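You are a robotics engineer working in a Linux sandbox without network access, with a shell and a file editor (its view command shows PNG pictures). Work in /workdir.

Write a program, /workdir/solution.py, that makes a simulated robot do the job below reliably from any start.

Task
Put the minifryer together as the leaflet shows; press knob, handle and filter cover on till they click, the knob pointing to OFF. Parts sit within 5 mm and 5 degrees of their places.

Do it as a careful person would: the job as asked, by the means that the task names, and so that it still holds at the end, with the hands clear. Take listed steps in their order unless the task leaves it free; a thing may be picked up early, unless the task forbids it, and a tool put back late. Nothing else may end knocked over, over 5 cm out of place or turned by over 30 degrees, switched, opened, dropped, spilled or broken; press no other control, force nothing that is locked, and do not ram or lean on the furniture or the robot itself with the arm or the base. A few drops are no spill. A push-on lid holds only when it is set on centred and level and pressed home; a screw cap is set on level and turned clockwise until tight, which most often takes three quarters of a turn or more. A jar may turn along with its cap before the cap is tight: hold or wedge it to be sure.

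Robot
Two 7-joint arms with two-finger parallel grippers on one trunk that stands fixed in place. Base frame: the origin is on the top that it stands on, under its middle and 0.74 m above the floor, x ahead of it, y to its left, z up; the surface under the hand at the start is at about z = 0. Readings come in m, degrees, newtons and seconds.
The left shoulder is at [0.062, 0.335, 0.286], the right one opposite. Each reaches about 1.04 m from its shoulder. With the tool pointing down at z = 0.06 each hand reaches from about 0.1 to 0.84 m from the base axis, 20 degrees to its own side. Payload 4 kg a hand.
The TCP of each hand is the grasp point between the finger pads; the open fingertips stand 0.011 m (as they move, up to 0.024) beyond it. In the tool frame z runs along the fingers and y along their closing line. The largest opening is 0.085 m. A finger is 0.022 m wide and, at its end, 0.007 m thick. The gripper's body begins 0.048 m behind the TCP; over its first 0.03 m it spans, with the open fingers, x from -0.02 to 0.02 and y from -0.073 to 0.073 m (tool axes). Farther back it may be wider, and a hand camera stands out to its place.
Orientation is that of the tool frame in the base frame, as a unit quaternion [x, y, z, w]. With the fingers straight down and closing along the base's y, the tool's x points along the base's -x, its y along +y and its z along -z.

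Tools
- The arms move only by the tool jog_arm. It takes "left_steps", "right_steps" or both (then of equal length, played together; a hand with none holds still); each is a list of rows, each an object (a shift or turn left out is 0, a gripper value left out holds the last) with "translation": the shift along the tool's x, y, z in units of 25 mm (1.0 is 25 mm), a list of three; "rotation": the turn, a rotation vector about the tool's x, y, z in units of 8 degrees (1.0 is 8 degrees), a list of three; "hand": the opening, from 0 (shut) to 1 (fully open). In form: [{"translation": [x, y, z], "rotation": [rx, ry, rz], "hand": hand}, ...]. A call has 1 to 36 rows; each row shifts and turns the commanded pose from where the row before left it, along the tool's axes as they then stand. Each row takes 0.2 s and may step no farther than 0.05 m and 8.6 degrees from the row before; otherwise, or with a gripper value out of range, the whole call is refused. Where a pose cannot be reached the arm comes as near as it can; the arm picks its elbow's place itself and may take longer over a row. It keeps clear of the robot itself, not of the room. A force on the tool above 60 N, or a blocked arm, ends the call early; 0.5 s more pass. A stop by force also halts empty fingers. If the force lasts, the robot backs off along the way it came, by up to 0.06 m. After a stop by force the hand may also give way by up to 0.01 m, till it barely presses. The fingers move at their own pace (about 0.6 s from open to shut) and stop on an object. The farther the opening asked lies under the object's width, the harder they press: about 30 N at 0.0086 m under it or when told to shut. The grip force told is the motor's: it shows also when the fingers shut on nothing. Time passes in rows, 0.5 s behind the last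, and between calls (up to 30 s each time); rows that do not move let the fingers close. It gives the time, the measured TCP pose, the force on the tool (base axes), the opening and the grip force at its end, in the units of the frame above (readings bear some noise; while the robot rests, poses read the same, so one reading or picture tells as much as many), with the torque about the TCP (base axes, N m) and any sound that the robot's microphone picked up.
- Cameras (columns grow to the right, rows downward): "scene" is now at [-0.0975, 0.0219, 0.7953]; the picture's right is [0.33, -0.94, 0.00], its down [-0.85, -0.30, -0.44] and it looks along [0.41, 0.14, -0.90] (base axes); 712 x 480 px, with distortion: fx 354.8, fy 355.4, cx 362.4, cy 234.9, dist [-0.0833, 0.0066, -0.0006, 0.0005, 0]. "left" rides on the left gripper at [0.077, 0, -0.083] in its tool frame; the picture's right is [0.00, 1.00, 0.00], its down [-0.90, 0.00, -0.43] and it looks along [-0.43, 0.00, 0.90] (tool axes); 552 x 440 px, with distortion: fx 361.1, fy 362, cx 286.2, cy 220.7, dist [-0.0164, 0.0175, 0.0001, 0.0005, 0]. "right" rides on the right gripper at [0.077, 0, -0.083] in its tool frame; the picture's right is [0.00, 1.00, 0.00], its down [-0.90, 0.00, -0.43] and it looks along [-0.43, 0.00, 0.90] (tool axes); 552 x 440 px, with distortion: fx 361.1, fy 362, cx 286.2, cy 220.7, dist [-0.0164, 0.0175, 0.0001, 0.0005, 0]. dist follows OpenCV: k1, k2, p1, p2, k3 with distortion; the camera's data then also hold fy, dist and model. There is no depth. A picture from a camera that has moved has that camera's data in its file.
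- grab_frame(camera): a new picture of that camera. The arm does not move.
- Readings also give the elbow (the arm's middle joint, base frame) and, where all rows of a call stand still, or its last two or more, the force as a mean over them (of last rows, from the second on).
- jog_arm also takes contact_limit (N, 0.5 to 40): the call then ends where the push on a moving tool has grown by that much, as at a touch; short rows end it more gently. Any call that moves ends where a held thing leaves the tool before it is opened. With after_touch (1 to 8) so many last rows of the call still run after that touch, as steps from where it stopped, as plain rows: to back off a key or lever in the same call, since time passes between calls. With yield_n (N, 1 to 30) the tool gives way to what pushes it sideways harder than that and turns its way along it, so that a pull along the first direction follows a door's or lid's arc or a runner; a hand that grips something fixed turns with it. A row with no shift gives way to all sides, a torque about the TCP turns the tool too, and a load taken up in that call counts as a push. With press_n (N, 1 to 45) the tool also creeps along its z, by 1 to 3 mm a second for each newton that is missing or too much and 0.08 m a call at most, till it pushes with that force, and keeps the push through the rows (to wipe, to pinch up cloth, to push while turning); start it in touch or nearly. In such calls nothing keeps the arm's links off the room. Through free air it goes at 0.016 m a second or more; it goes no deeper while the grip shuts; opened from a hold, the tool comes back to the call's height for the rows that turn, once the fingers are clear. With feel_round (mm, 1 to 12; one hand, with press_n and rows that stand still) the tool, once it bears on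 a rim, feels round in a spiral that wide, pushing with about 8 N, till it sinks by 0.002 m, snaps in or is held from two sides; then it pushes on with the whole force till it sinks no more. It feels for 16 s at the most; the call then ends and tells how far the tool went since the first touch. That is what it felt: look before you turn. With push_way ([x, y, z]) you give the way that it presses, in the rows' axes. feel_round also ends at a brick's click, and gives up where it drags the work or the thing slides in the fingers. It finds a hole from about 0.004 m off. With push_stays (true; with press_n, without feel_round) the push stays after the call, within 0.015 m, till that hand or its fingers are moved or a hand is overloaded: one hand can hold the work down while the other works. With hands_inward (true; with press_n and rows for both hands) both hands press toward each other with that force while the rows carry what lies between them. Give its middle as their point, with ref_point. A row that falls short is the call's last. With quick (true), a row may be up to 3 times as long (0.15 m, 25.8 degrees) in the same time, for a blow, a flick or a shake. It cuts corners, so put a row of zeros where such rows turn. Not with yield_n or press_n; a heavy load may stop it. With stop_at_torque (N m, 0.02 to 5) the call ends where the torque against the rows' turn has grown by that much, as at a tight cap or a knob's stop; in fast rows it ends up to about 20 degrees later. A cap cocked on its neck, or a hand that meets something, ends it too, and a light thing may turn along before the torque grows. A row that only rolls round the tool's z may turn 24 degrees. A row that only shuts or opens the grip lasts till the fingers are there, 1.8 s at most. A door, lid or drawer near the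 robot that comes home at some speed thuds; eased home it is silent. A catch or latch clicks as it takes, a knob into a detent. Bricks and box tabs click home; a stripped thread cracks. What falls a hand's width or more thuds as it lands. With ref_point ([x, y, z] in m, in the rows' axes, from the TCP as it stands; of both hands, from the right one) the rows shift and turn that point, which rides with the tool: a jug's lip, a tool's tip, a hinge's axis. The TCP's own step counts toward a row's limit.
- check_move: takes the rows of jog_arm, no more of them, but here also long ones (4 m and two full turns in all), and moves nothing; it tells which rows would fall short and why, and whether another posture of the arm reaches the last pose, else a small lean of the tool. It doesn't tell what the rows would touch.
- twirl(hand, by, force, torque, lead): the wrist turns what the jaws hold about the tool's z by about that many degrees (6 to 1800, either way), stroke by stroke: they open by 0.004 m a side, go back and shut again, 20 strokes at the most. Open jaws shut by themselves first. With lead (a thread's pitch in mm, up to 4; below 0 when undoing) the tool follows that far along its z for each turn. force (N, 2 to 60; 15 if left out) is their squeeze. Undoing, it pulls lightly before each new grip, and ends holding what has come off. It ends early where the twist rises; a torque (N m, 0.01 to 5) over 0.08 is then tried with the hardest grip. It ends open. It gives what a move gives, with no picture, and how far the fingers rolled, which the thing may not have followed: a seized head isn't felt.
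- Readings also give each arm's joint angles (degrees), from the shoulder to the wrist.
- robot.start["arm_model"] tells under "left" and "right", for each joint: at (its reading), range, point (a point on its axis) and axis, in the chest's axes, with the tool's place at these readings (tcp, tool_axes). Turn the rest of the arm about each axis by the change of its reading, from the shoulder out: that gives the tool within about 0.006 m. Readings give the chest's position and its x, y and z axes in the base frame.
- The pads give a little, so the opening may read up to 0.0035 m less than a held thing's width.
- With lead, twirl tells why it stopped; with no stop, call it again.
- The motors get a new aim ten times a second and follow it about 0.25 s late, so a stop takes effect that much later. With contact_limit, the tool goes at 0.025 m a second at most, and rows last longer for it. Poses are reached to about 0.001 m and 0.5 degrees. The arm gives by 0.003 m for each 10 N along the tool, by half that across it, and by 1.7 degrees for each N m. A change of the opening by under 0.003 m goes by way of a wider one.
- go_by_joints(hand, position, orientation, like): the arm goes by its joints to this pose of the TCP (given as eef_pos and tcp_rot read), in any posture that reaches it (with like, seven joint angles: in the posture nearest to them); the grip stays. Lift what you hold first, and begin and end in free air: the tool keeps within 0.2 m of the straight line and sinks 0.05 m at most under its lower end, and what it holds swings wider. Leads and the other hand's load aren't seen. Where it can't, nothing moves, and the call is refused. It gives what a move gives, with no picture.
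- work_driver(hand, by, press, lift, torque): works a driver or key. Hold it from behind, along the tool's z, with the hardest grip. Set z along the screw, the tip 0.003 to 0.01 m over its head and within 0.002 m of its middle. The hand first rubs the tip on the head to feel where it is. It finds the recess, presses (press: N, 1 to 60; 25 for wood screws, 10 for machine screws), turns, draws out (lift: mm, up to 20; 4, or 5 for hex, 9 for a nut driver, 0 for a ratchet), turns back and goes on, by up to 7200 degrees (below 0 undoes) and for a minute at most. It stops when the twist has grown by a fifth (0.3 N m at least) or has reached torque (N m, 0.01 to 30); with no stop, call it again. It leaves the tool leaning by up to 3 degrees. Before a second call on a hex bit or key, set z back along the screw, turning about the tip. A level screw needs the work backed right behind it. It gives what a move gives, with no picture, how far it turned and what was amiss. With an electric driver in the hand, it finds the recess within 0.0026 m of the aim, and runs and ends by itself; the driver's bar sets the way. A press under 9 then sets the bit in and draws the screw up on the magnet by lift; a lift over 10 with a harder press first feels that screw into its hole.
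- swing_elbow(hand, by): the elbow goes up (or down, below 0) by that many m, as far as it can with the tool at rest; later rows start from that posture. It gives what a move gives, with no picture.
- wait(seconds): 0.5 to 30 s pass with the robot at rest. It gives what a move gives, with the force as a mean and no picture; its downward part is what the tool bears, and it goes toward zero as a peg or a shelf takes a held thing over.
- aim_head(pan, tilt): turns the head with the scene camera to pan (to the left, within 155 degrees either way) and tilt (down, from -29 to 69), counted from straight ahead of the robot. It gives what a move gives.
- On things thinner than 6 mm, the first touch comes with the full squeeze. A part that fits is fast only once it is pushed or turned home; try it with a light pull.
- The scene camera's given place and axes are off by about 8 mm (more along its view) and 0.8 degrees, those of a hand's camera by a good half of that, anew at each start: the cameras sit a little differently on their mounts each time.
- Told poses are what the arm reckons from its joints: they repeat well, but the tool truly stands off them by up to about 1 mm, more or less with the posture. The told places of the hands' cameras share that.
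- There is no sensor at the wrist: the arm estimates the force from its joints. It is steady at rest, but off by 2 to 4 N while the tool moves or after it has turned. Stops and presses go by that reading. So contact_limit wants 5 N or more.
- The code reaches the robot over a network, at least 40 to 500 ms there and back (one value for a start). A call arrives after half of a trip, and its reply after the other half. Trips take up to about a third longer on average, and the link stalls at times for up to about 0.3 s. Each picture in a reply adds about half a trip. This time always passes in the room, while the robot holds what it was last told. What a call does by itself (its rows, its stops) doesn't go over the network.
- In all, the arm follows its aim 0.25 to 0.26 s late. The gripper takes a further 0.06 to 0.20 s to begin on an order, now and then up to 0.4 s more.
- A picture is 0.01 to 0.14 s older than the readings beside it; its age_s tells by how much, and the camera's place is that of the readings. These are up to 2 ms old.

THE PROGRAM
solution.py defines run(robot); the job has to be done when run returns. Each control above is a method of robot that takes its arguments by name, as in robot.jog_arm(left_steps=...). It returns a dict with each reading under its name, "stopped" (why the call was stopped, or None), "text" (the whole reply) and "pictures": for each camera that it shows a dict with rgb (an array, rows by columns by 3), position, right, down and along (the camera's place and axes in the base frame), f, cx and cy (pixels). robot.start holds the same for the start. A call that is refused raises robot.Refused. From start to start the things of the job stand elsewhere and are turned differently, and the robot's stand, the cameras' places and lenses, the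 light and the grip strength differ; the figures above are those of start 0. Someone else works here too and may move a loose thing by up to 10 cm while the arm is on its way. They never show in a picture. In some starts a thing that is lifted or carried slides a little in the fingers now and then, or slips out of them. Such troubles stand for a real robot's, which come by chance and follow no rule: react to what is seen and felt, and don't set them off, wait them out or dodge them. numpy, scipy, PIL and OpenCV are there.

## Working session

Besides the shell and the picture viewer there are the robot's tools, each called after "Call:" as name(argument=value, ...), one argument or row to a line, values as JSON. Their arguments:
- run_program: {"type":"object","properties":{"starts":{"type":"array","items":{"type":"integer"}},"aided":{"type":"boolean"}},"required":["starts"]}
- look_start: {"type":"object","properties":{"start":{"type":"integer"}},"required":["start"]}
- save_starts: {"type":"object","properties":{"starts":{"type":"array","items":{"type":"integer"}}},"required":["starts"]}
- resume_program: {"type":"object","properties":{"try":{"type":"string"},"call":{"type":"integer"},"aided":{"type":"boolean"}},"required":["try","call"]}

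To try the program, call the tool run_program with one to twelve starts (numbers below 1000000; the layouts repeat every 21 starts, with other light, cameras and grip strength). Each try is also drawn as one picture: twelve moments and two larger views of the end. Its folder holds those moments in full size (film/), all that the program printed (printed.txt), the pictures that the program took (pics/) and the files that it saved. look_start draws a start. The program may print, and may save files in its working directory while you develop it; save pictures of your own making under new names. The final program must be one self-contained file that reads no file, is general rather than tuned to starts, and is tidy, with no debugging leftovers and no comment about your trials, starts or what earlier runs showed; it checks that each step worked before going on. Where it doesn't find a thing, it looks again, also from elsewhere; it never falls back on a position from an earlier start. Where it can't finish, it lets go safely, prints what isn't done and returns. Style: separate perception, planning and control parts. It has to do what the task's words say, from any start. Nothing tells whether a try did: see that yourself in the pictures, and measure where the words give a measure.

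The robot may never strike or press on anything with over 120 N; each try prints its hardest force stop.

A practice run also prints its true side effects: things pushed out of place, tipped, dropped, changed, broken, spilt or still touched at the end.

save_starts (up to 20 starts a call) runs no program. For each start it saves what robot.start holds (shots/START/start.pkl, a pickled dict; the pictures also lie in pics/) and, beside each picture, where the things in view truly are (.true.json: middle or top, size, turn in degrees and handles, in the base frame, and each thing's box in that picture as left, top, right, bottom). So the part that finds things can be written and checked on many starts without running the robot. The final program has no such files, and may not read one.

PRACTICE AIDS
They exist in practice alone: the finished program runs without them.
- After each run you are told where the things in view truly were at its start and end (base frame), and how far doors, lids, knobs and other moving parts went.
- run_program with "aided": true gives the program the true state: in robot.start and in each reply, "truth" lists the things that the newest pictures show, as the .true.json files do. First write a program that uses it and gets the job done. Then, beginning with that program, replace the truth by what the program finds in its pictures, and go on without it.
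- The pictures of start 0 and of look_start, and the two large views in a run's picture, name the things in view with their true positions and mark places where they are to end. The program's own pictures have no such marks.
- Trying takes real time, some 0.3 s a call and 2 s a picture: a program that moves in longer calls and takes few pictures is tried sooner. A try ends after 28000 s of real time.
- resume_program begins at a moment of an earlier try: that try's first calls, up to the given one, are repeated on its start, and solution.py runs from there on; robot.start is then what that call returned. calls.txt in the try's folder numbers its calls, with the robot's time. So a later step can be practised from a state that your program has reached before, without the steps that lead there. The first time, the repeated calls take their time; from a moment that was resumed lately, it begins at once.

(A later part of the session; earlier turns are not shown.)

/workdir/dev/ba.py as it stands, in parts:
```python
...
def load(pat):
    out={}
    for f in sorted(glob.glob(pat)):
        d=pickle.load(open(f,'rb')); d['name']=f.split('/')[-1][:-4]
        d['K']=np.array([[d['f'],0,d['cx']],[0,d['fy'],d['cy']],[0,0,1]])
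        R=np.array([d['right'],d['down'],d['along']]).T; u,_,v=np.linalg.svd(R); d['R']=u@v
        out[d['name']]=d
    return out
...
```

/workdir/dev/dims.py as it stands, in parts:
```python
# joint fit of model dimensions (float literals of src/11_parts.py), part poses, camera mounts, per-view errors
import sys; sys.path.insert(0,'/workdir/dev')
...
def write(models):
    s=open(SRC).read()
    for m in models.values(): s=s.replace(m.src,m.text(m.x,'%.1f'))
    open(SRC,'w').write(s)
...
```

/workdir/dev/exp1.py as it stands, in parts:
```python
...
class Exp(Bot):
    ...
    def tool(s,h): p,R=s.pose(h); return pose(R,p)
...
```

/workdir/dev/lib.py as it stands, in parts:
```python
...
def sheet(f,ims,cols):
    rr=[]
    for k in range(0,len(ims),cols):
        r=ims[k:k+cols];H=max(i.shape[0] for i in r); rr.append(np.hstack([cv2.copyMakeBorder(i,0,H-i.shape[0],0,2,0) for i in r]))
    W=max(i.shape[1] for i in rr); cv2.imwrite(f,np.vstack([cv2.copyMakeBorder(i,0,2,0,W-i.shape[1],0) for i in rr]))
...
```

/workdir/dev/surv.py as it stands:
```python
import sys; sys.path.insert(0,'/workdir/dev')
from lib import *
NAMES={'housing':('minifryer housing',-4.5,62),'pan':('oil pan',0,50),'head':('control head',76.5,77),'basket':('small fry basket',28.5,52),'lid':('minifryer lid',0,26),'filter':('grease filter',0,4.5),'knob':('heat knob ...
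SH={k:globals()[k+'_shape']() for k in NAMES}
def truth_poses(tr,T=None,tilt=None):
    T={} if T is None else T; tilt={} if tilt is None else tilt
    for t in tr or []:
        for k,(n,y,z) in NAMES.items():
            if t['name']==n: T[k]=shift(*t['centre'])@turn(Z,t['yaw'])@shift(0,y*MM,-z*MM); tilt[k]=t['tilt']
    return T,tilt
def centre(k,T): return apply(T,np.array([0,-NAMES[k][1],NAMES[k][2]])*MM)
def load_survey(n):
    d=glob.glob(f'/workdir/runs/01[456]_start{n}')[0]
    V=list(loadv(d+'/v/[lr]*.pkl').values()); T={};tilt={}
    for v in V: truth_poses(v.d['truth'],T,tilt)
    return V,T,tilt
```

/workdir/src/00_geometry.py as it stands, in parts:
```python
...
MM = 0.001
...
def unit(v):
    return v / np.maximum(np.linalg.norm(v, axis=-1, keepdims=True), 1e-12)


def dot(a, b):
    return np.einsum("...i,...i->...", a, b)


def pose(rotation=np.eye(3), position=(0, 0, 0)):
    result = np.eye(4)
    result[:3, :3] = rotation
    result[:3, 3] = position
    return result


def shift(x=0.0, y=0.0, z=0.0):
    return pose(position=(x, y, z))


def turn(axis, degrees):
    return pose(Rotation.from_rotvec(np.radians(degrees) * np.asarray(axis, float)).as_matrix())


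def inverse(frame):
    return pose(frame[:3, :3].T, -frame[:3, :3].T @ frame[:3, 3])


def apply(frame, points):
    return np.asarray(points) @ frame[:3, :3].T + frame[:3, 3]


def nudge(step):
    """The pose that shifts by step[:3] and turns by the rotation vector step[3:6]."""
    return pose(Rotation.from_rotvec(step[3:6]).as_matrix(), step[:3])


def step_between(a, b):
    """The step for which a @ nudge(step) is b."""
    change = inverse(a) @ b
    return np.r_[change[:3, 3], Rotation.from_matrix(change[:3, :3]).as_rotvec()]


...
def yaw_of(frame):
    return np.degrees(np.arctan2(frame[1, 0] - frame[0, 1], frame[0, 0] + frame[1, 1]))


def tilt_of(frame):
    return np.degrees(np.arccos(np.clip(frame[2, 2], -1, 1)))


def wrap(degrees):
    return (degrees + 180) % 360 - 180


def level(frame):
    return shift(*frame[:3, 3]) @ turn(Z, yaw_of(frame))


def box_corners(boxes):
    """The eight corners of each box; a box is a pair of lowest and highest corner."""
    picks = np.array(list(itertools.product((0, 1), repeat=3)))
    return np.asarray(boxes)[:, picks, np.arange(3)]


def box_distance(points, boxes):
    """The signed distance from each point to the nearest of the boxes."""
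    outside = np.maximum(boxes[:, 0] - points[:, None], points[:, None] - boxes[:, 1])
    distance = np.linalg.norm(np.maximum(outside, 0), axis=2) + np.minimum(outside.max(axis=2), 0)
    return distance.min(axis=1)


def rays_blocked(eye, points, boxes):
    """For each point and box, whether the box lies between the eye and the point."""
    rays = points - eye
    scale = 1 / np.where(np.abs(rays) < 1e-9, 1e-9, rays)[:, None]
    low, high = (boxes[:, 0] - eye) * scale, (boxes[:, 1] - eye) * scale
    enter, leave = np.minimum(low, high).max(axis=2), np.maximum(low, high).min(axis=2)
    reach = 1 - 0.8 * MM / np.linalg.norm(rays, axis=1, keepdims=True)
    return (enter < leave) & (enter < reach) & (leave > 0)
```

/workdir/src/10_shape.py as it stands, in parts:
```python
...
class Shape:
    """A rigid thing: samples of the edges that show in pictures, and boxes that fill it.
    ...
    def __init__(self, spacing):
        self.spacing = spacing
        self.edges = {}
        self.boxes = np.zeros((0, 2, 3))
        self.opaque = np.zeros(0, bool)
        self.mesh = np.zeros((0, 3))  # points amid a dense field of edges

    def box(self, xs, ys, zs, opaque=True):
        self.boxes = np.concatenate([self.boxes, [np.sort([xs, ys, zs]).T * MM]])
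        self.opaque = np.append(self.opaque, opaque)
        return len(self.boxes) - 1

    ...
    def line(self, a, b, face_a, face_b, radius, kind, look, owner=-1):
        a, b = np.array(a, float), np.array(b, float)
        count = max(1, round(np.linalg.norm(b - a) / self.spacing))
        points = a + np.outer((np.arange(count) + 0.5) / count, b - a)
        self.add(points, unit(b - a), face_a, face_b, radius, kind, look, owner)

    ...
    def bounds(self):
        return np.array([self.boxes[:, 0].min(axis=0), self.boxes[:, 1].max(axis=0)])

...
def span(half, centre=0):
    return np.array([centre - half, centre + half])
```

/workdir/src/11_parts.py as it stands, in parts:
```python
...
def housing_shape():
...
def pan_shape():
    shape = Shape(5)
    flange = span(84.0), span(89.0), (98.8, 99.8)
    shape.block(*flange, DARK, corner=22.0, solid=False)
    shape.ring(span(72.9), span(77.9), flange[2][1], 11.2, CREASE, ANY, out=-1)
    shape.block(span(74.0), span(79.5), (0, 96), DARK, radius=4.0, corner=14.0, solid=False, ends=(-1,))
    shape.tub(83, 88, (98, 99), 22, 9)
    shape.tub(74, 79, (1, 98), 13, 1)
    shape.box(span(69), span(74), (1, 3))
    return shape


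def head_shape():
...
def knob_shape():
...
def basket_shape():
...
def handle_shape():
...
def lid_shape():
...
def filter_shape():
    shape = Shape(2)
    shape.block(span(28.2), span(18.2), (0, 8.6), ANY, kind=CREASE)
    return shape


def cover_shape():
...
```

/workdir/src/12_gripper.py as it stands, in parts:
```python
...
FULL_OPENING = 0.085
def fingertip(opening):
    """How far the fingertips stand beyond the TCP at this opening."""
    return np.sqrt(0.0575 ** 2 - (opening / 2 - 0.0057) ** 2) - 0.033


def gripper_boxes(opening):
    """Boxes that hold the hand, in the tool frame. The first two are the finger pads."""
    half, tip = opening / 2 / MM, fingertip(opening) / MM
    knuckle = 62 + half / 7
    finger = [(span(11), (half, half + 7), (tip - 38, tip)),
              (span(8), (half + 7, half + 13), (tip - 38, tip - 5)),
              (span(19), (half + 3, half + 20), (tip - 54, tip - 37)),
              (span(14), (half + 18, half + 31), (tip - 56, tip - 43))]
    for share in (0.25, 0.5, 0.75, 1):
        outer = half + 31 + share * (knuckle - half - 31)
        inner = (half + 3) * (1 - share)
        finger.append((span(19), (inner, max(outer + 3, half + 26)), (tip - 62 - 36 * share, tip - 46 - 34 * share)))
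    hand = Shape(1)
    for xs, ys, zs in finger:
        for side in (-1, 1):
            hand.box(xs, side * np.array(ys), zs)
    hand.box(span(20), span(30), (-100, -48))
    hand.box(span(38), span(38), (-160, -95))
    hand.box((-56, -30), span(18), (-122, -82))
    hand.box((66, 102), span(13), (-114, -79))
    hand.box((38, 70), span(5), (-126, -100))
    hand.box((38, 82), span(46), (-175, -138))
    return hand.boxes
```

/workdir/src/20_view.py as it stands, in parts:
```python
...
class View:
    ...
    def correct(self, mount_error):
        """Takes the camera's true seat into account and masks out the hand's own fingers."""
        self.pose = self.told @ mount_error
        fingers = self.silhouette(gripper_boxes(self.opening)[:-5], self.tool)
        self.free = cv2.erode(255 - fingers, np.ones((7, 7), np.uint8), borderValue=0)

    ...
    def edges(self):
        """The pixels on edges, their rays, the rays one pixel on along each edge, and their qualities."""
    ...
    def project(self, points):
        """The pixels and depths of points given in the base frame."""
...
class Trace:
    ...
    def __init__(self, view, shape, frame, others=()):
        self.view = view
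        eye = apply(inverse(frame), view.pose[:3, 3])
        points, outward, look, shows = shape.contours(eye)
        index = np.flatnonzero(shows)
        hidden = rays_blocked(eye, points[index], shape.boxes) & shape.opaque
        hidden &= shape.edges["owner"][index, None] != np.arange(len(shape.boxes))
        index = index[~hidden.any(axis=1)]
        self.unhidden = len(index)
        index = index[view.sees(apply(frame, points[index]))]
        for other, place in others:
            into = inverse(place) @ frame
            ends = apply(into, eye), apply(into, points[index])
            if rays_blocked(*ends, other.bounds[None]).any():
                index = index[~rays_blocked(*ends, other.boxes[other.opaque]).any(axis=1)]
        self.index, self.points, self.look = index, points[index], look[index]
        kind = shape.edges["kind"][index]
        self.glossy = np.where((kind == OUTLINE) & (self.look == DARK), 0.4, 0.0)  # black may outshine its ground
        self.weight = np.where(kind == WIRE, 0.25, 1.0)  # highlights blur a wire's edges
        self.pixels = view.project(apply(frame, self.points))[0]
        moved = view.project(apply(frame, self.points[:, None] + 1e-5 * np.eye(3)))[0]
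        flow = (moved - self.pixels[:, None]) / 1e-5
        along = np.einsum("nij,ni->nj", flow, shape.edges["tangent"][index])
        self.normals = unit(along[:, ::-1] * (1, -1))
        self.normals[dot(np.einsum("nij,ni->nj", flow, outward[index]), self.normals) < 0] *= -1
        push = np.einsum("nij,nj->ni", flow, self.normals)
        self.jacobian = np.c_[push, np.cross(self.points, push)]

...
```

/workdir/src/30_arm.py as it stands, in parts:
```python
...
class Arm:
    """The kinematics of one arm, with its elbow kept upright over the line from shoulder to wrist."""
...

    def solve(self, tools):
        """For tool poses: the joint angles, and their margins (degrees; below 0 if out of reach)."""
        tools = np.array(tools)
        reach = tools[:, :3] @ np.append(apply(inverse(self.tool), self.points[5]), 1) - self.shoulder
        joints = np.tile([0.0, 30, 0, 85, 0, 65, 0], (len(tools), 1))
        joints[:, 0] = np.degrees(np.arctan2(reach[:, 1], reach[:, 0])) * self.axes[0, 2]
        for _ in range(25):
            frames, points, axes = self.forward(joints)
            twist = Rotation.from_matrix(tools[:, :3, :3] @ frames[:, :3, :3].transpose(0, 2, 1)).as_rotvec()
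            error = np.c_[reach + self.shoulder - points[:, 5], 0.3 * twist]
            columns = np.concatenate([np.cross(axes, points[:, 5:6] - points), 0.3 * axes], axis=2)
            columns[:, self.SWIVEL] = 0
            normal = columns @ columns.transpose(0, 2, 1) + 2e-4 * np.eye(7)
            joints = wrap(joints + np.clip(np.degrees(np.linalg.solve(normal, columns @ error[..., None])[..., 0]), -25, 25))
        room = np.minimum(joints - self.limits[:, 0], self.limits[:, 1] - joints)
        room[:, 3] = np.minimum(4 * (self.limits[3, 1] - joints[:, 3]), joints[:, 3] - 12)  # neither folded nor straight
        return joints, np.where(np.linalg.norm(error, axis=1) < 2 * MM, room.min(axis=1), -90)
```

View /tmp/a.png

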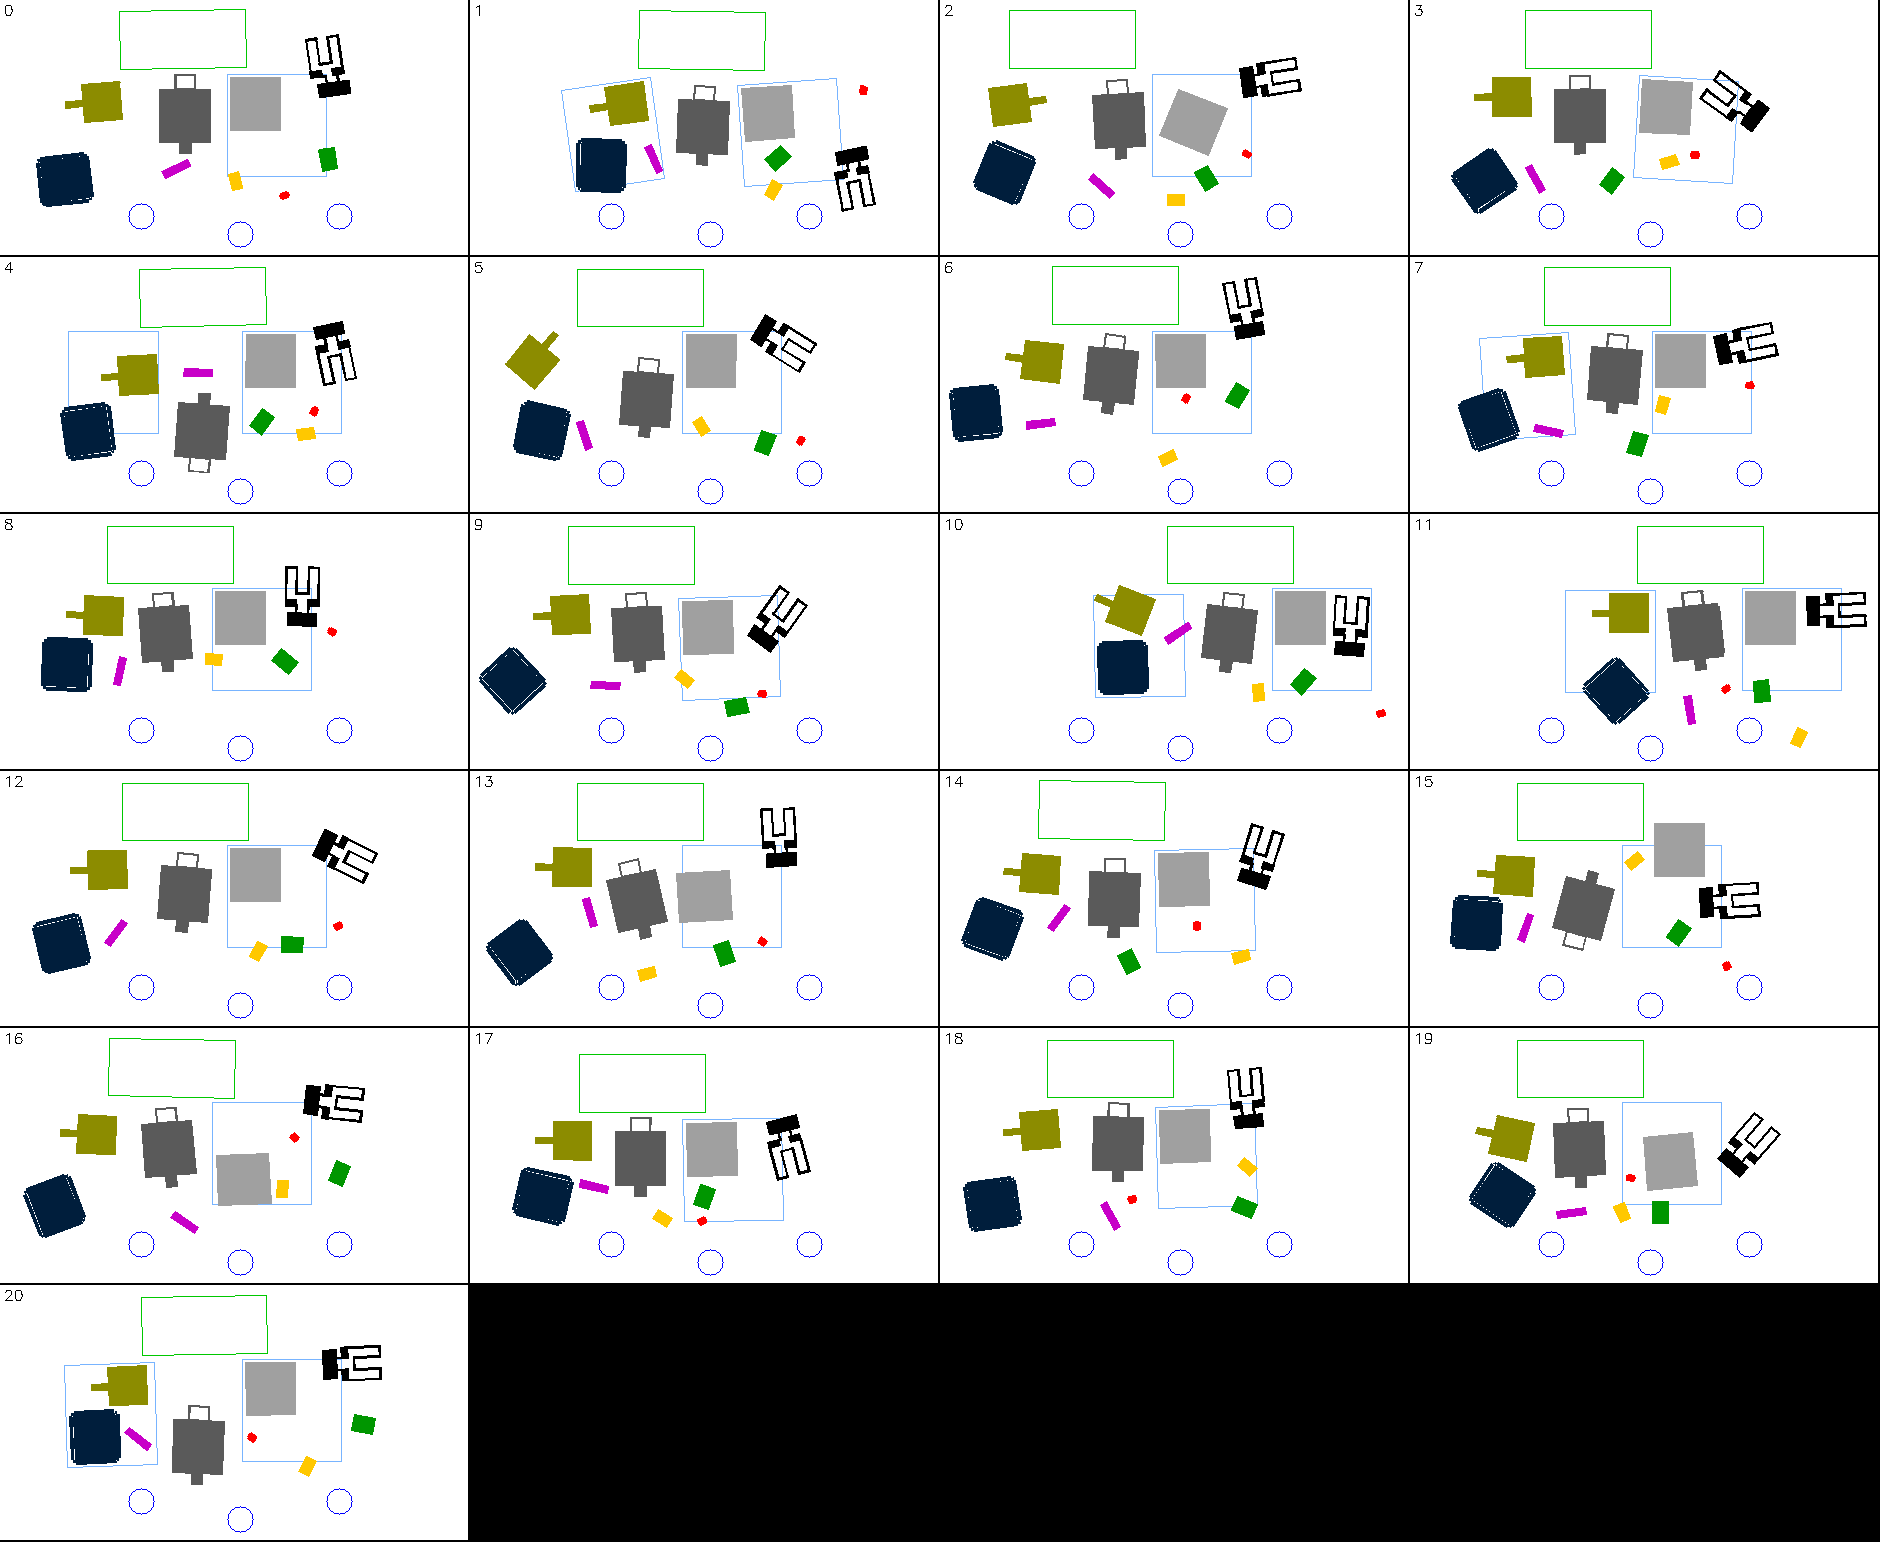

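```bash
cd /workdir/dev && cat > /tmp/t.py <<'EOF'
import sys; sys.path.insert(0,'/workdir/dev')
from surv import *
GT=pickle.load(open('/workdir/dev/survey_fit.pkl','rb'))
ims=[]
B=np.array([[[-.07,-.05,0],[.03,.05,.04]],[[-.2,-.02,.1],[.06,.02,.16]]])
for n in (42,50):
    V,T,tilt=load_survey(n); F,m=GT[n]
    for v in V:
        v.correct(nudge(m[v.hand]))
        if v.name in('left2','left3','right2','right3'):
            im=(255*(v.rgb[:,:,::-1]/255)**.6).astype('u1')
            for c in box_corners(B):
                p=v.project(c)[0].round().astype(int)
                for i in range(8):
                    for b in (1,2,4):
                        if i&b: cv2.line(im,tuple(p[i].tolist()),tuple(p[i^b].tolist()),(0,255,0))
            ims.append(im[::-1,::-1][:300])
sheet('/tmp/a.png',ims+[cv2.imread('/workdir/runs/014_start42/v/scene0.png')[180:]],3)
EOF
python /tmp/t.py
```

```text
(no output)
```

View /tmp/a.png

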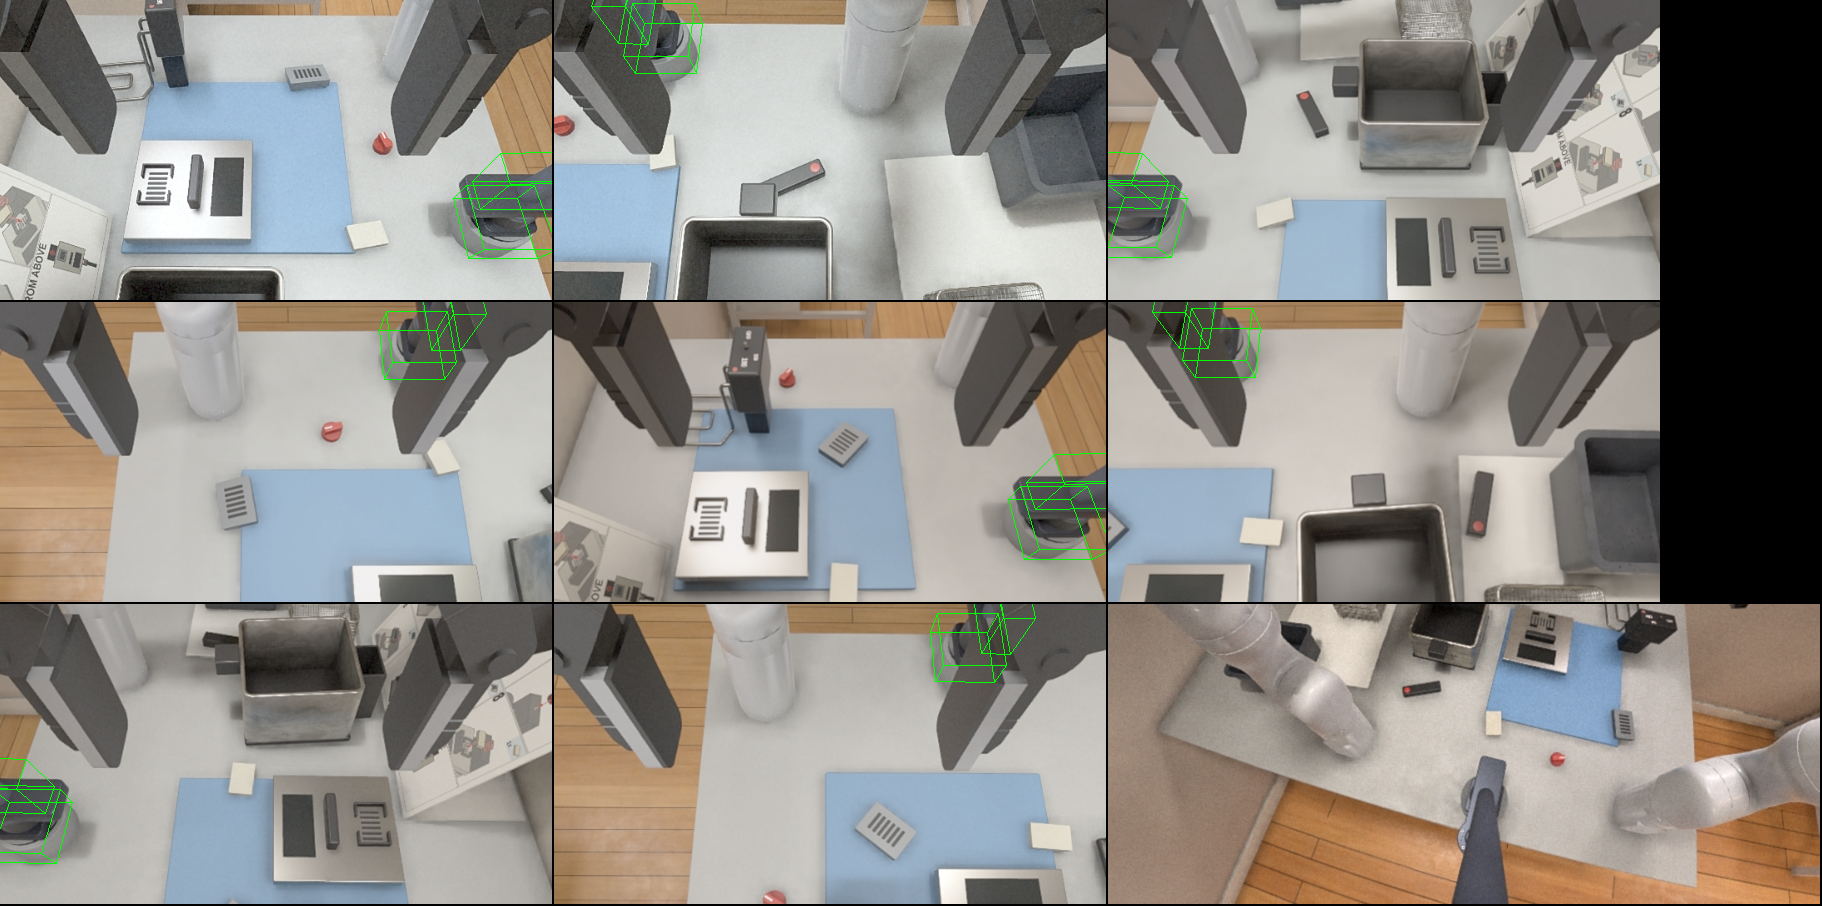

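```bash
cd /workdir && python - <<'EOF'
s=open('src/00_geometry.py').read()
old=s[s.index("def box_distance"):s.index("def rays_blocked")]
new='''def separation(boxes_a, frame_a, boxes_b, frame_b):
    """The least gap between two sets of boxes; below 0 by as much as they overlap."""
    axes_a, axes_b = frame_a[:3, :3].T, frame_b[:3, :3].T
    crossed = np.cross(axes_a[:, None], axes_b).reshape(9, 3)
    axes = np.concatenate([axes_a, axes_b, unit(crossed[dot(crossed, crossed) > 1e-6])])
    (middle_a, half_a), (middle_b, half_b) = (
        (apply(frame, boxes.mean(axis=1)) @ axes.T, np.ptp(boxes, axis=1) / 2 @ np.abs(axes @ frame[:3, :3]).T)
        for boxes, frame in ((boxes_a, frame_a), (boxes_b, frame_b)))
    return (np.abs(middle_a[:, None] - middle_b) - half_a[:, None] - half_b).max(axis=2).min()


def extent(boxes, frame):
    """The lowest and the highest x, y and z that the boxes reach."""
    corners = apply(frame, box_corners(boxes))
    return corners.min(axis=(0, 1)), corners.max(axis=(0, 1))


'''
s=s.replace(old,new)
open('src/00_geometry.py','w').write(s)

s=open('src/10_shape.py').read()
s=s.replace("  # points amid a dense field of edges\n","  # points amid a dense field of edges\n        self.halo = 0.0  # how far beyond its boxes it hides or blurs the edges of other things\n",1)
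s+='''def merge(things, frame):
    """One shape, given in the frame, from (shape, pose) pairs that stand parallel to it."""
    whole, pieces = Shape(0), []
    for shape, place in things:
        into = inverse(frame) @ place
        owner = shape.edges["owner"]
        pieces.append({**shape.edges, "point": apply(into, shape.edges["point"]),
                       "owner": np.where(owner < 0, -1, owner + len(whole.boxes))})
        whole.boxes = np.concatenate([whole.boxes, shape.boxes + into[:3, 3]])
        whole.opaque = np.append(whole.opaque, shape.opaque)
    whole.edges = {key: np.concatenate([piece[key] for piece in pieces]) for key in pieces[0]}
    return whole


'''
open('src/10_shape.py','w').write(s)

s=open('src/11_parts.py').read()
s=s.replace("    shape.box(span(69), span(74), (1, 3))\n","    shape.box(span(69), span(74), (1, 3))\n    shape.halo = 3 * MM\n")
open('src/11_parts.py','w').write(s)

s=open('src/20_view.py').read()
s=s.replace("""            if rays_blocked(*ends, other.bounds[None]).any():
                index = index[~rays_blocked(*ends, other.boxes[other.opaque]).any(axis=1)]
""","""            halo = span(other.halo)[:, None]
            if rays_blocked(*ends, other.bounds[None] + halo).any():
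                index = index[~rays_blocked(*ends, other.boxes[other.opaque] + halo).any(axis=1)]
""")
open('src/20_view.py','w').write(s)

s=open('src/12_gripper.py').read()
s=s.replace("    hand.box(span(38), span(38), (-160, -95))\n","    hand.box(span(40), span(40), (-350, -95))\n")
s+='''def stand_boxes(shoulders):
    """Boxes that hold the table, the mast of the scene camera and the columns of the arms."""
    stand = Shape(1)
    stand.box((-100, 800), span(1000), (-50, -2))
    stand.box((-80, 40), span(55), (0, 100))
    stand.box((-100, 60), span(30), (80, 170))
    stand.box((-200, 10), span(30), (100, 900))
    for x, y, z in np.array(shoulders) / MM:
        stand.box(span(46, x), span(46, y), (0, z + 50))
    return stand.boxes


'''
open('src/12_gripper.py','w').write(s)
EOF
cat > src/13_table.py <<'EOF'
@dataclass(eq=False)
class Grip:
    """Tool poses in a part's frame: as the part is taken, as it hangs in the fingers, as it is left."""
    take: np.ndarray
    hold: np.ndarray
    leave: np.ndarray
    width: float
    cost: float
    play: float = 6 * MM  # between each open finger and the part


def pinch(point, yaw, width, lean):
    """The tool pose with the lowest corner of the fingertips at the height of the point.

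    At yaw 0 the fingers close along y; the hand leans about that line.
    """
    tips = np.array(point) * MM + 11 * MM * abs(np.sin(np.radians(lean))) * Z
    return shift(*tips) @ turn(Z, yaw) @ turn(Y, lean) @ shift(z=fingertip(width * MM)) @ turn(Y, 180)


def pinches(point, yaw, width, cost=0, most_lean=30):
    """The grips on two parallel faces of a part, from either side and at several leans."""
    return [Grip(*[pinch(point, yaw + side, width, lean)] * 3, width * MM, cost + 4 * (lean / most_lean) ** 2)
            for side in (0, 180) for lean in range(-most_lean, most_lean + 1, 10)]


def rim_grips():
    """The pan is held by its flange, and hangs from it till its wall rests on the outer fingertip."""
    grips, width, hang = [], 10.7, 19
    for side, yaw, lean, slant in itertools.product((0, 180), (90, -90), (0, -15, 15), (hang - 1, 9, 0)):
        rim, fingers = turn(Z, side) @ shift(78.5 * MM, 0, 99 * MM), pinch((0, 0, -28), yaw, width, lean)
        tools = [rim @ turn(Y, angle) @ fingers for angle in (slant, hang, 0)]
        grips.append(Grip(*tools, width * MM, (hang - slant) / 20 + abs(lean) / 5, play=12 * MM))
    return grips


@dataclass(eq=False)
class Part:
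    name: str
    shape: Shape
    threshold: float  # the score at which it counts as seen
    host: "Part" = None  # what it is put on
    seat: np.ndarray = None  # its place in the host's frame
    grips: list = ()
    entry: float = 0.0  # how far above its seat it first meets the host
    drop: float = 0.0  # how far above its seat the fingers are stopped, and let go
    twins: tuple = (0,)  # the turns that leave it the same
    clicks: bool = False


HOUSING = Part("housing", housing_shape(), 0.48)
PAN = Part("pan", pan_shape(), 0.5, HOUSING, shift(z=21 * MM), rim_grips(), entry=103 * MM, twins=(0, 180))
HEAD = Part("control head", head_shape(), 0.5, HOUSING, shift(0, 113 * MM, 28 * MM),
            pinches((0, 0, 113), 0, 46), entry=94 * MM)
KNOB = Part("knob", knob_shape(), 0.45, HEAD, shift(z=146.5 * MM),
            pinches((0, 0, 11.5), 0, 12), entry=8 * MM, clicks=True)
BASKET = Part("basket", basket_shape(), 0.5, HOUSING, shift(0, -4.5 * MM, 35 * MM),
              pinches((0, -77, 82), 90, 22, most_lean=10), entry=87 * MM, drop=4 * MM)
HANDLE = Part("handle", handle_shape(), 0.62, BASKET, shift(0, -108 * MM, 91.5 * MM),
              pinches((0, -3, 3), 90, 26, most_lean=40), entry=12 * MM, clicks=True)
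LID = Part("lid", lid_shape(), 0.6, HOUSING, shift(z=114 * MM), pinches((0, -8, 31), 0, 16), entry=8 * MM)
FILTER = Part("filter", filter_shape(), 0.55, LID, shift(0, 52 * MM, 26 * MM),
              pinches((0, 0, 3), 90, 57, most_lean=20) + pinches((0, 0, 3), 0, 37, cost=2, most_lean=20),
              entry=10 * MM, drop=6.5 * MM, twins=(0, 180))
COVER = Part("filter cover", cover_shape(), 0.66, LID, shift(0, 52 * MM, 26 * MM),
             pinches((0, 0, 3), 90, 72), entry=10 * MM, twins=(0, 180), clicks=True)

STEPS = PAN, HEAD, KNOB, BASKET, HANDLE, LID, FILTER, COVER
PLAINEST_FIRST = LID, HOUSING, PAN, HEAD, BASKET, COVER, HANDLE, KNOB, FILTER


EOF
cat > src/31_plan.py <<'EOF'
PERCH_HEIGHT = 0.31  # from here an empty hand may travel by its joints
STAND_OFF = 0.07  # how far before a grip the hand stops to look


@dataclass
class Plan:
    """How one hand brings a part to a goal."""
    side: str
    grip: Grip
    goal: np.ndarray  # the part's pose at the end
    cost: float


def raised(frame, height):
    return shift(z=max(height - frame[2, 3], 0)) @ frame


class Planner:
    """Chooses the hand, the grip and the route for a part, given where the other things stand."""

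    def __init__(self, arms, part, others, bounds):
        self.arms, self.part = arms, part
        self.obstacles = [(shape.boxes, place) for shape, place in others]
        self.clear_height = max(extent(*obstacle)[1][2] for obstacle in self.obstacles) + 0.022
        self.obstacles.append((stand_boxes([arm.shoulder for arm in arms.values()]), np.eye(4)))
        self.unknown = self.beyond(*bounds)

    @staticmethod
    def beyond(low, high):
        """Boxes for the space beside and behind the parts, where walls or the leaning leaflet may be."""
        room = Shape(1)
        room.box(span(2000), (max(470, high[1] / MM + 70), 2000), span(2000))
        room.box(span(2000), (min(-470, low[1] / MM - 120), -2000), span(2000))
        for x, z in ((540, 60), (580, 120), (620, 180), (660, 240), (700, 280), (740, 2000)):
            room.box((x, 2000), span(2000), (-2000, z))
        return room.boxes

    def clearance(self, boxes, frames):
        return min(separation(boxes, frame, *obstacle) for frame in frames for obstacle in self.obstacles)

    def trespass(self, boxes, frames):
        return max(0, -min(separation(boxes, frame, self.unknown, np.eye(4)) for frame in frames))

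    def overhead(self, tool):
        """The pose above this one at which an empty hand is clear of everything."""
        return raised(tool, self.clear_height + 0.03)

    def perch(self, side, tool):
        """A pose high above this one and well within the arm's reach."""
        reach = (self.arms[side].wrist(tool) - self.arms[side].shoulder) * (1, 1, 0)
        return raised(shift(*unit(reach) * min(0.58 - np.linalg.norm(reach), 0)) @ tool, PERCH_HEIGHT)

    def lifted(self, tool, hold):
        """The pose above this one at which the part in the fingers is clear of everything."""
        lowest = extent(self.part.shape.boxes, tool @ inverse(hold))[0][2]
        return shift(z=max(self.clear_height - lowest, 0)) @ tool

    def sweeps(self, side, start, end, hold):
        """Ways from one tool pose to another that swing round the shoulder and keep the part level."""
        arm = self.arms[side]
        joints = arm.solve([start, end])[0]
        first, last = (np.array([np.hypot(x, y), np.arctan2(y, x), z]) for x, y, z in
                       (tool[:3, 3] - arm.shoulder for tool in (start, end)))
        places = [tool @ inverse(hold) for tool in (start, end)]
        tilts = [step_between(level(place), place) for place in places]
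        spin = -np.diff(joints[:, 0] + joints[:, 6])[0]
        spin += wrap(yaw_of(places[1]) - yaw_of(places[0]) - spin)
        middle = np.array([0.35, -0.4 * np.sign(arm.shoulder[1]), max(first[2], last[2])])
        for stops in ([], [(middle, 0), (middle, 1)], [(middle, 0.2), (middle, 0.8)], [(middle, 0.5)]):
            knots = np.array([np.r_[polar, share] for polar, share in [(first, 0), *stops, (last, 1)]])
            tools = [start]
            for a, b in zip(knots, knots[1:]):
                count = int(np.abs((b - a) / (0.08, 0.17, 0.08, 20 / (abs(spin) + 1))).max()) + 1
                for radius, azimuth, z, share in np.linspace(a, b, count + 1)[1:]:
                    tilt = tilts[1] + (tilts[0] - tilts[1]) * max(1 - len(tools) / 4, 0)
                    axes = (turn(Z, yaw_of(places[0]) + share * spin) @ nudge(tilt) @ hold)[:3, :3]
                    tools.append(pose(axes, arm.shoulder + (radius * np.cos(azimuth), radius * np.sin(azimuth), z)))
            yield tools[:-1] + [end]

    def strain(self, side, tools):
        """The cost of following these tool poses, by how near the arm comes to its limits."""
        joints, margins = self.arms[side].solve(tools)
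        if margins.min() < 3 or np.abs(np.diff(joints, axis=0)).max() > 100:
            return np.inf
        return max(0, 25 - margins.min()) ** 2 / 120

    def route(self, side, start, end, hold, width):
        """The cost and the tool poses of the best way to carry the part between two lifted poses."""
        hand, load, best = gripper_boxes(width), self.part.shape.boxes, (np.inf, None)
        for tools in self.sweeps(side, start, end, hold):
            cost = self.strain(side, tools) + 0.02 * len(tools)
            places = [tool @ inverse(hold) for tool in tools]
            cost += 100 * (self.trespass(hand, tools) + self.trespass(load, places) - self.trespass(load, places[:1]))
            if cost < best[0] and min(self.clearance(hand, tools), self.clearance(load, places)) > 0.012:
                best = cost, tools
        return best

    def cost_at(self, side, tool, grip):
        """The cost of bringing the open hand down to this pose, or away from it."""
        near = tool @ shift(z=-STAND_OFF)
        way = [tool, tool @ shift(z=-STAND_OFF / 2), near, self.overhead(near), self.perch(side, near)]
        cost = self.strain(side, way)
        if cost == np.inf:
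            return cost
        hand = gripper_boxes(min(grip.width + 2 * grip.play, FULL_OPENING))
        fingers = min(self.clearance(boxes[:4], way[:1]) for boxes in (hand, gripper_boxes(grip.width)))
        body = self.clearance(hand[4:], way[:4])
        if fingers < 0 or body < 2 * MM:
            return np.inf
        return cost + 100 * self.trespass(hand, way) + 300 * max(12 * MM - body, 0) + 1000 * max(3 * MM - fingers, 0)

    def transfer(self, place, goals, penalties):
        """The best plan that takes the part from its place to one of the goals, or None."""
        options = []
        for side, grip in itertools.product(self.arms, self.part.grips):
            cost = grip.cost + penalties.get((side, grip), 0) + self.cost_at(side, place @ grip.take, grip)
            for goal in goals if cost < np.inf else ():
                leave = shift(z=self.part.drop + 3 * MM) @ goal @ grip.leave
                options.append(Plan(side, grip, goal, cost + self.cost_at(side, leave, grip)))
        best = None
        for plan in sorted(options, key=lambda option: option.cost):
            if plan.cost >= (best.cost if best else np.inf):
                break
            grip = plan.grip
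            ends = (self.lifted(tool, grip.hold) for tool in (place @ grip.take, plan.goal @ grip.hold))
            plan.cost += self.route(plan.side, *ends, grip.hold, grip.width)[0]
            if plan.cost < (best.cost if best else np.inf):
                best = plan
        return best


EOF
python - <<'EOF'
s=open('/workdir/src/30_arm.py').read()
s=s.replace('''    def solve(self, tools):''','''    def wrist(self, tools):
        return tools[..., :3, :] @ np.append(apply(inverse(self.tool), self.points[5]), 1)

    def solve(self, tools):''').replace("reach = tools[:, :3] @ np.append(apply(inverse(self.tool), self.points[5]), 1) - self.shoulder","reach = self.wrist(tools) - self.shoulder")
open('/workdir/src/30_arm.py','w').write(s)
EOF
cat > dev/t_plan.py <<'EOF'
from surv import *
GT=pickle.load(open('/workdir/dev/survey_fit.pkl','rb'))
P={k:globals()[k.upper()] for k in NAMES}
def arms_of(n):
    s=pickle.load(open(glob.glob(f'/workdir/runs/01[456]_start{n}/start.pkl')[0],'rb')); ch=pose(np.array(s['chest axes']).T,s['chest position'])
    return {h:Arm(s['arm_model'][h],ch) for h in ('left','right')}
if __name__=='__main__':
  print([p.name for p in STEPS])
  for n in range(42,63):
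    F={P[k]:T for k,T in GT[n][0].items()}; arms=arms_of(n); t0=time.time(); line=''
    e=np.array([extent(p.shape.boxes,T) for p,T in F.items()]); b=e[:,0].min(0),e[:,1].max(0)
    for p in STEPS:
        pl=Planner(arms,p,[(o.shape,T) for o,T in F.items() if o is not p],b)
        g=level(F[p.host])@p.seat; r=pl.transfer(F[p],[g@turn(Z,t) for t in p.twins],{}); F[p]=g
        line+=' | '+('%s %2.0f %4.1f'%(r.side[0],180-tilt_of(r.grip.take),r.cost) if r else '---------')
    print('%2d %2.0f'%(n%21,time.time()-t0),line)
EOF
cd dev && python t_plan.py
```

```text
['pan', 'control head', 'knob', 'basket', 'handle', 'lid', 'filter', 'filter cover']
 0  9  | l 18  0.2 | l 30  6.6 | l  0  0.2 | l  0  3.1 | --------- | l  0  0.1 | r  0  0.1 | l 20  1.9
 1 10  | r 18  2.3 | r  0  0.2 | r  0  0.2 | l 10  4.1 | l 20  1.2 | l  0  0.1 | l  0  0.3 | l  0  0.1
 2 11  | l  0  2.3 | l 30  4.8 | l  0  0.1 | l  0  2.8 | r  0  0.3 | l  0  0.1 | l 10  1.2 | l  0  0.1
 3 11  | l 18  0.9 | l 30  4.3 | l  0  0.1 | l  0  3.0 | --------- | l  0  0.1 | l  0  0.1 | r 10  0.6
 4 11  | l  0  1.2 | l 30  5.2 | l  0  0.1 | l 10  4.1 | l 20  3.2 | l  0  0.2 | l  0  0.1 | l  0  0.1
 5  9  | l  9  1.5 | r 10  0.6 | --------- | l 10  4.2 | --------- | l  0  0.1 | r  0  0.1 | l 10  0.6
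 6 11  | l  9  1.5 | l 20  2.6 | l  0  0.1 | l  0  2.9 | r 20  3.3 | l  0  0.1 | l 10  1.2 | l  0  0.1
 7 12  | l  0  1.1 | l 30  4.3 | l 10  1.2 | l  0  3.0 | --------- | l  0  0.1 | l  0  0.1 | l  0  0.1
 8 10  | l  0  1.3 | l 10  1.4 | l 20  2.9 | l  0  3.0 | --------- | l  0  0.1 | l  0  2.9 | l  0  0.1
 9  9  | l  9  1.1 | l  0  0.2 | l  0  0.2 | l  0  2.9 | r 10  0.4 | l  0  0.1 | l  0  0.1 | l  0  0.2
10 11  | l 18  1.2 | --------- | --------- | l  0  2.9 | l  0  0.2 | r  0  0.1 | l 10  1.1 | l 30  4.7
11  8  | l 18  2.3 | r  0  0.1 | l  0  0.8 | l 10  5.1 | l  0  0.1 | r  0  0.1 | --------- | ---------
12  9  | l  0  1.2 | r 10  0.6 | l 10  0.6 | l  0  3.1 | --------- | l  0  0.1 | r  0  0.1 | l  0  0.1
13  7  | l  9  1.2 | l 20  2.1 | l  0  0.2 | l  0  3.1 | l 10  4.3 | l  0  0.1 | --------- | l  0  0.2
14  9  | l  0  2.1 | l 20  2.3 | l  0  0.1 | l  0  3.0 | l  0  0.2 | l  0  0.1 | l  0  0.2 | l 20  1.9
15 12  | l  0  2.1 | r  0  0.1 | l 20  1.9 | l 10  4.1 | l 10  3.0 | l 10  1.0 | r  0  0.1 | r  0  0.1
16 11  | l  0  1.5 | l 30  4.2 | l  0  0.2 | l  0  3.1 | --------- | l  0  0.1 | l  0  0.1 | l 10  0.9
17  8  | l 18  0.5 | r 10  1.1 | l  0  0.4 | l  0  3.0 | --------- | l  0  0.1 | l 20  5.7 | l  0  0.1
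18 11  | l 18  0.2 | l 10  1.3 | l 10  0.5 | l 10  4.1 | --------- | l  0  0.1 | l  0  0.1 | l  0  0.7
19 10  | l 18  0.8 | l 10  0.9 | l  0  0.1 | l  0  3.1 | r 10  1.4 | l  0  0.1 | r 10  1.1 | l  0  0.2
20  9  | l  0  1.6 | --------- | l  0  0.1 | l 10  4.7 | l 10  0.5 | l  0  0.1 | l  0  0.5 | r 10  0.6
```

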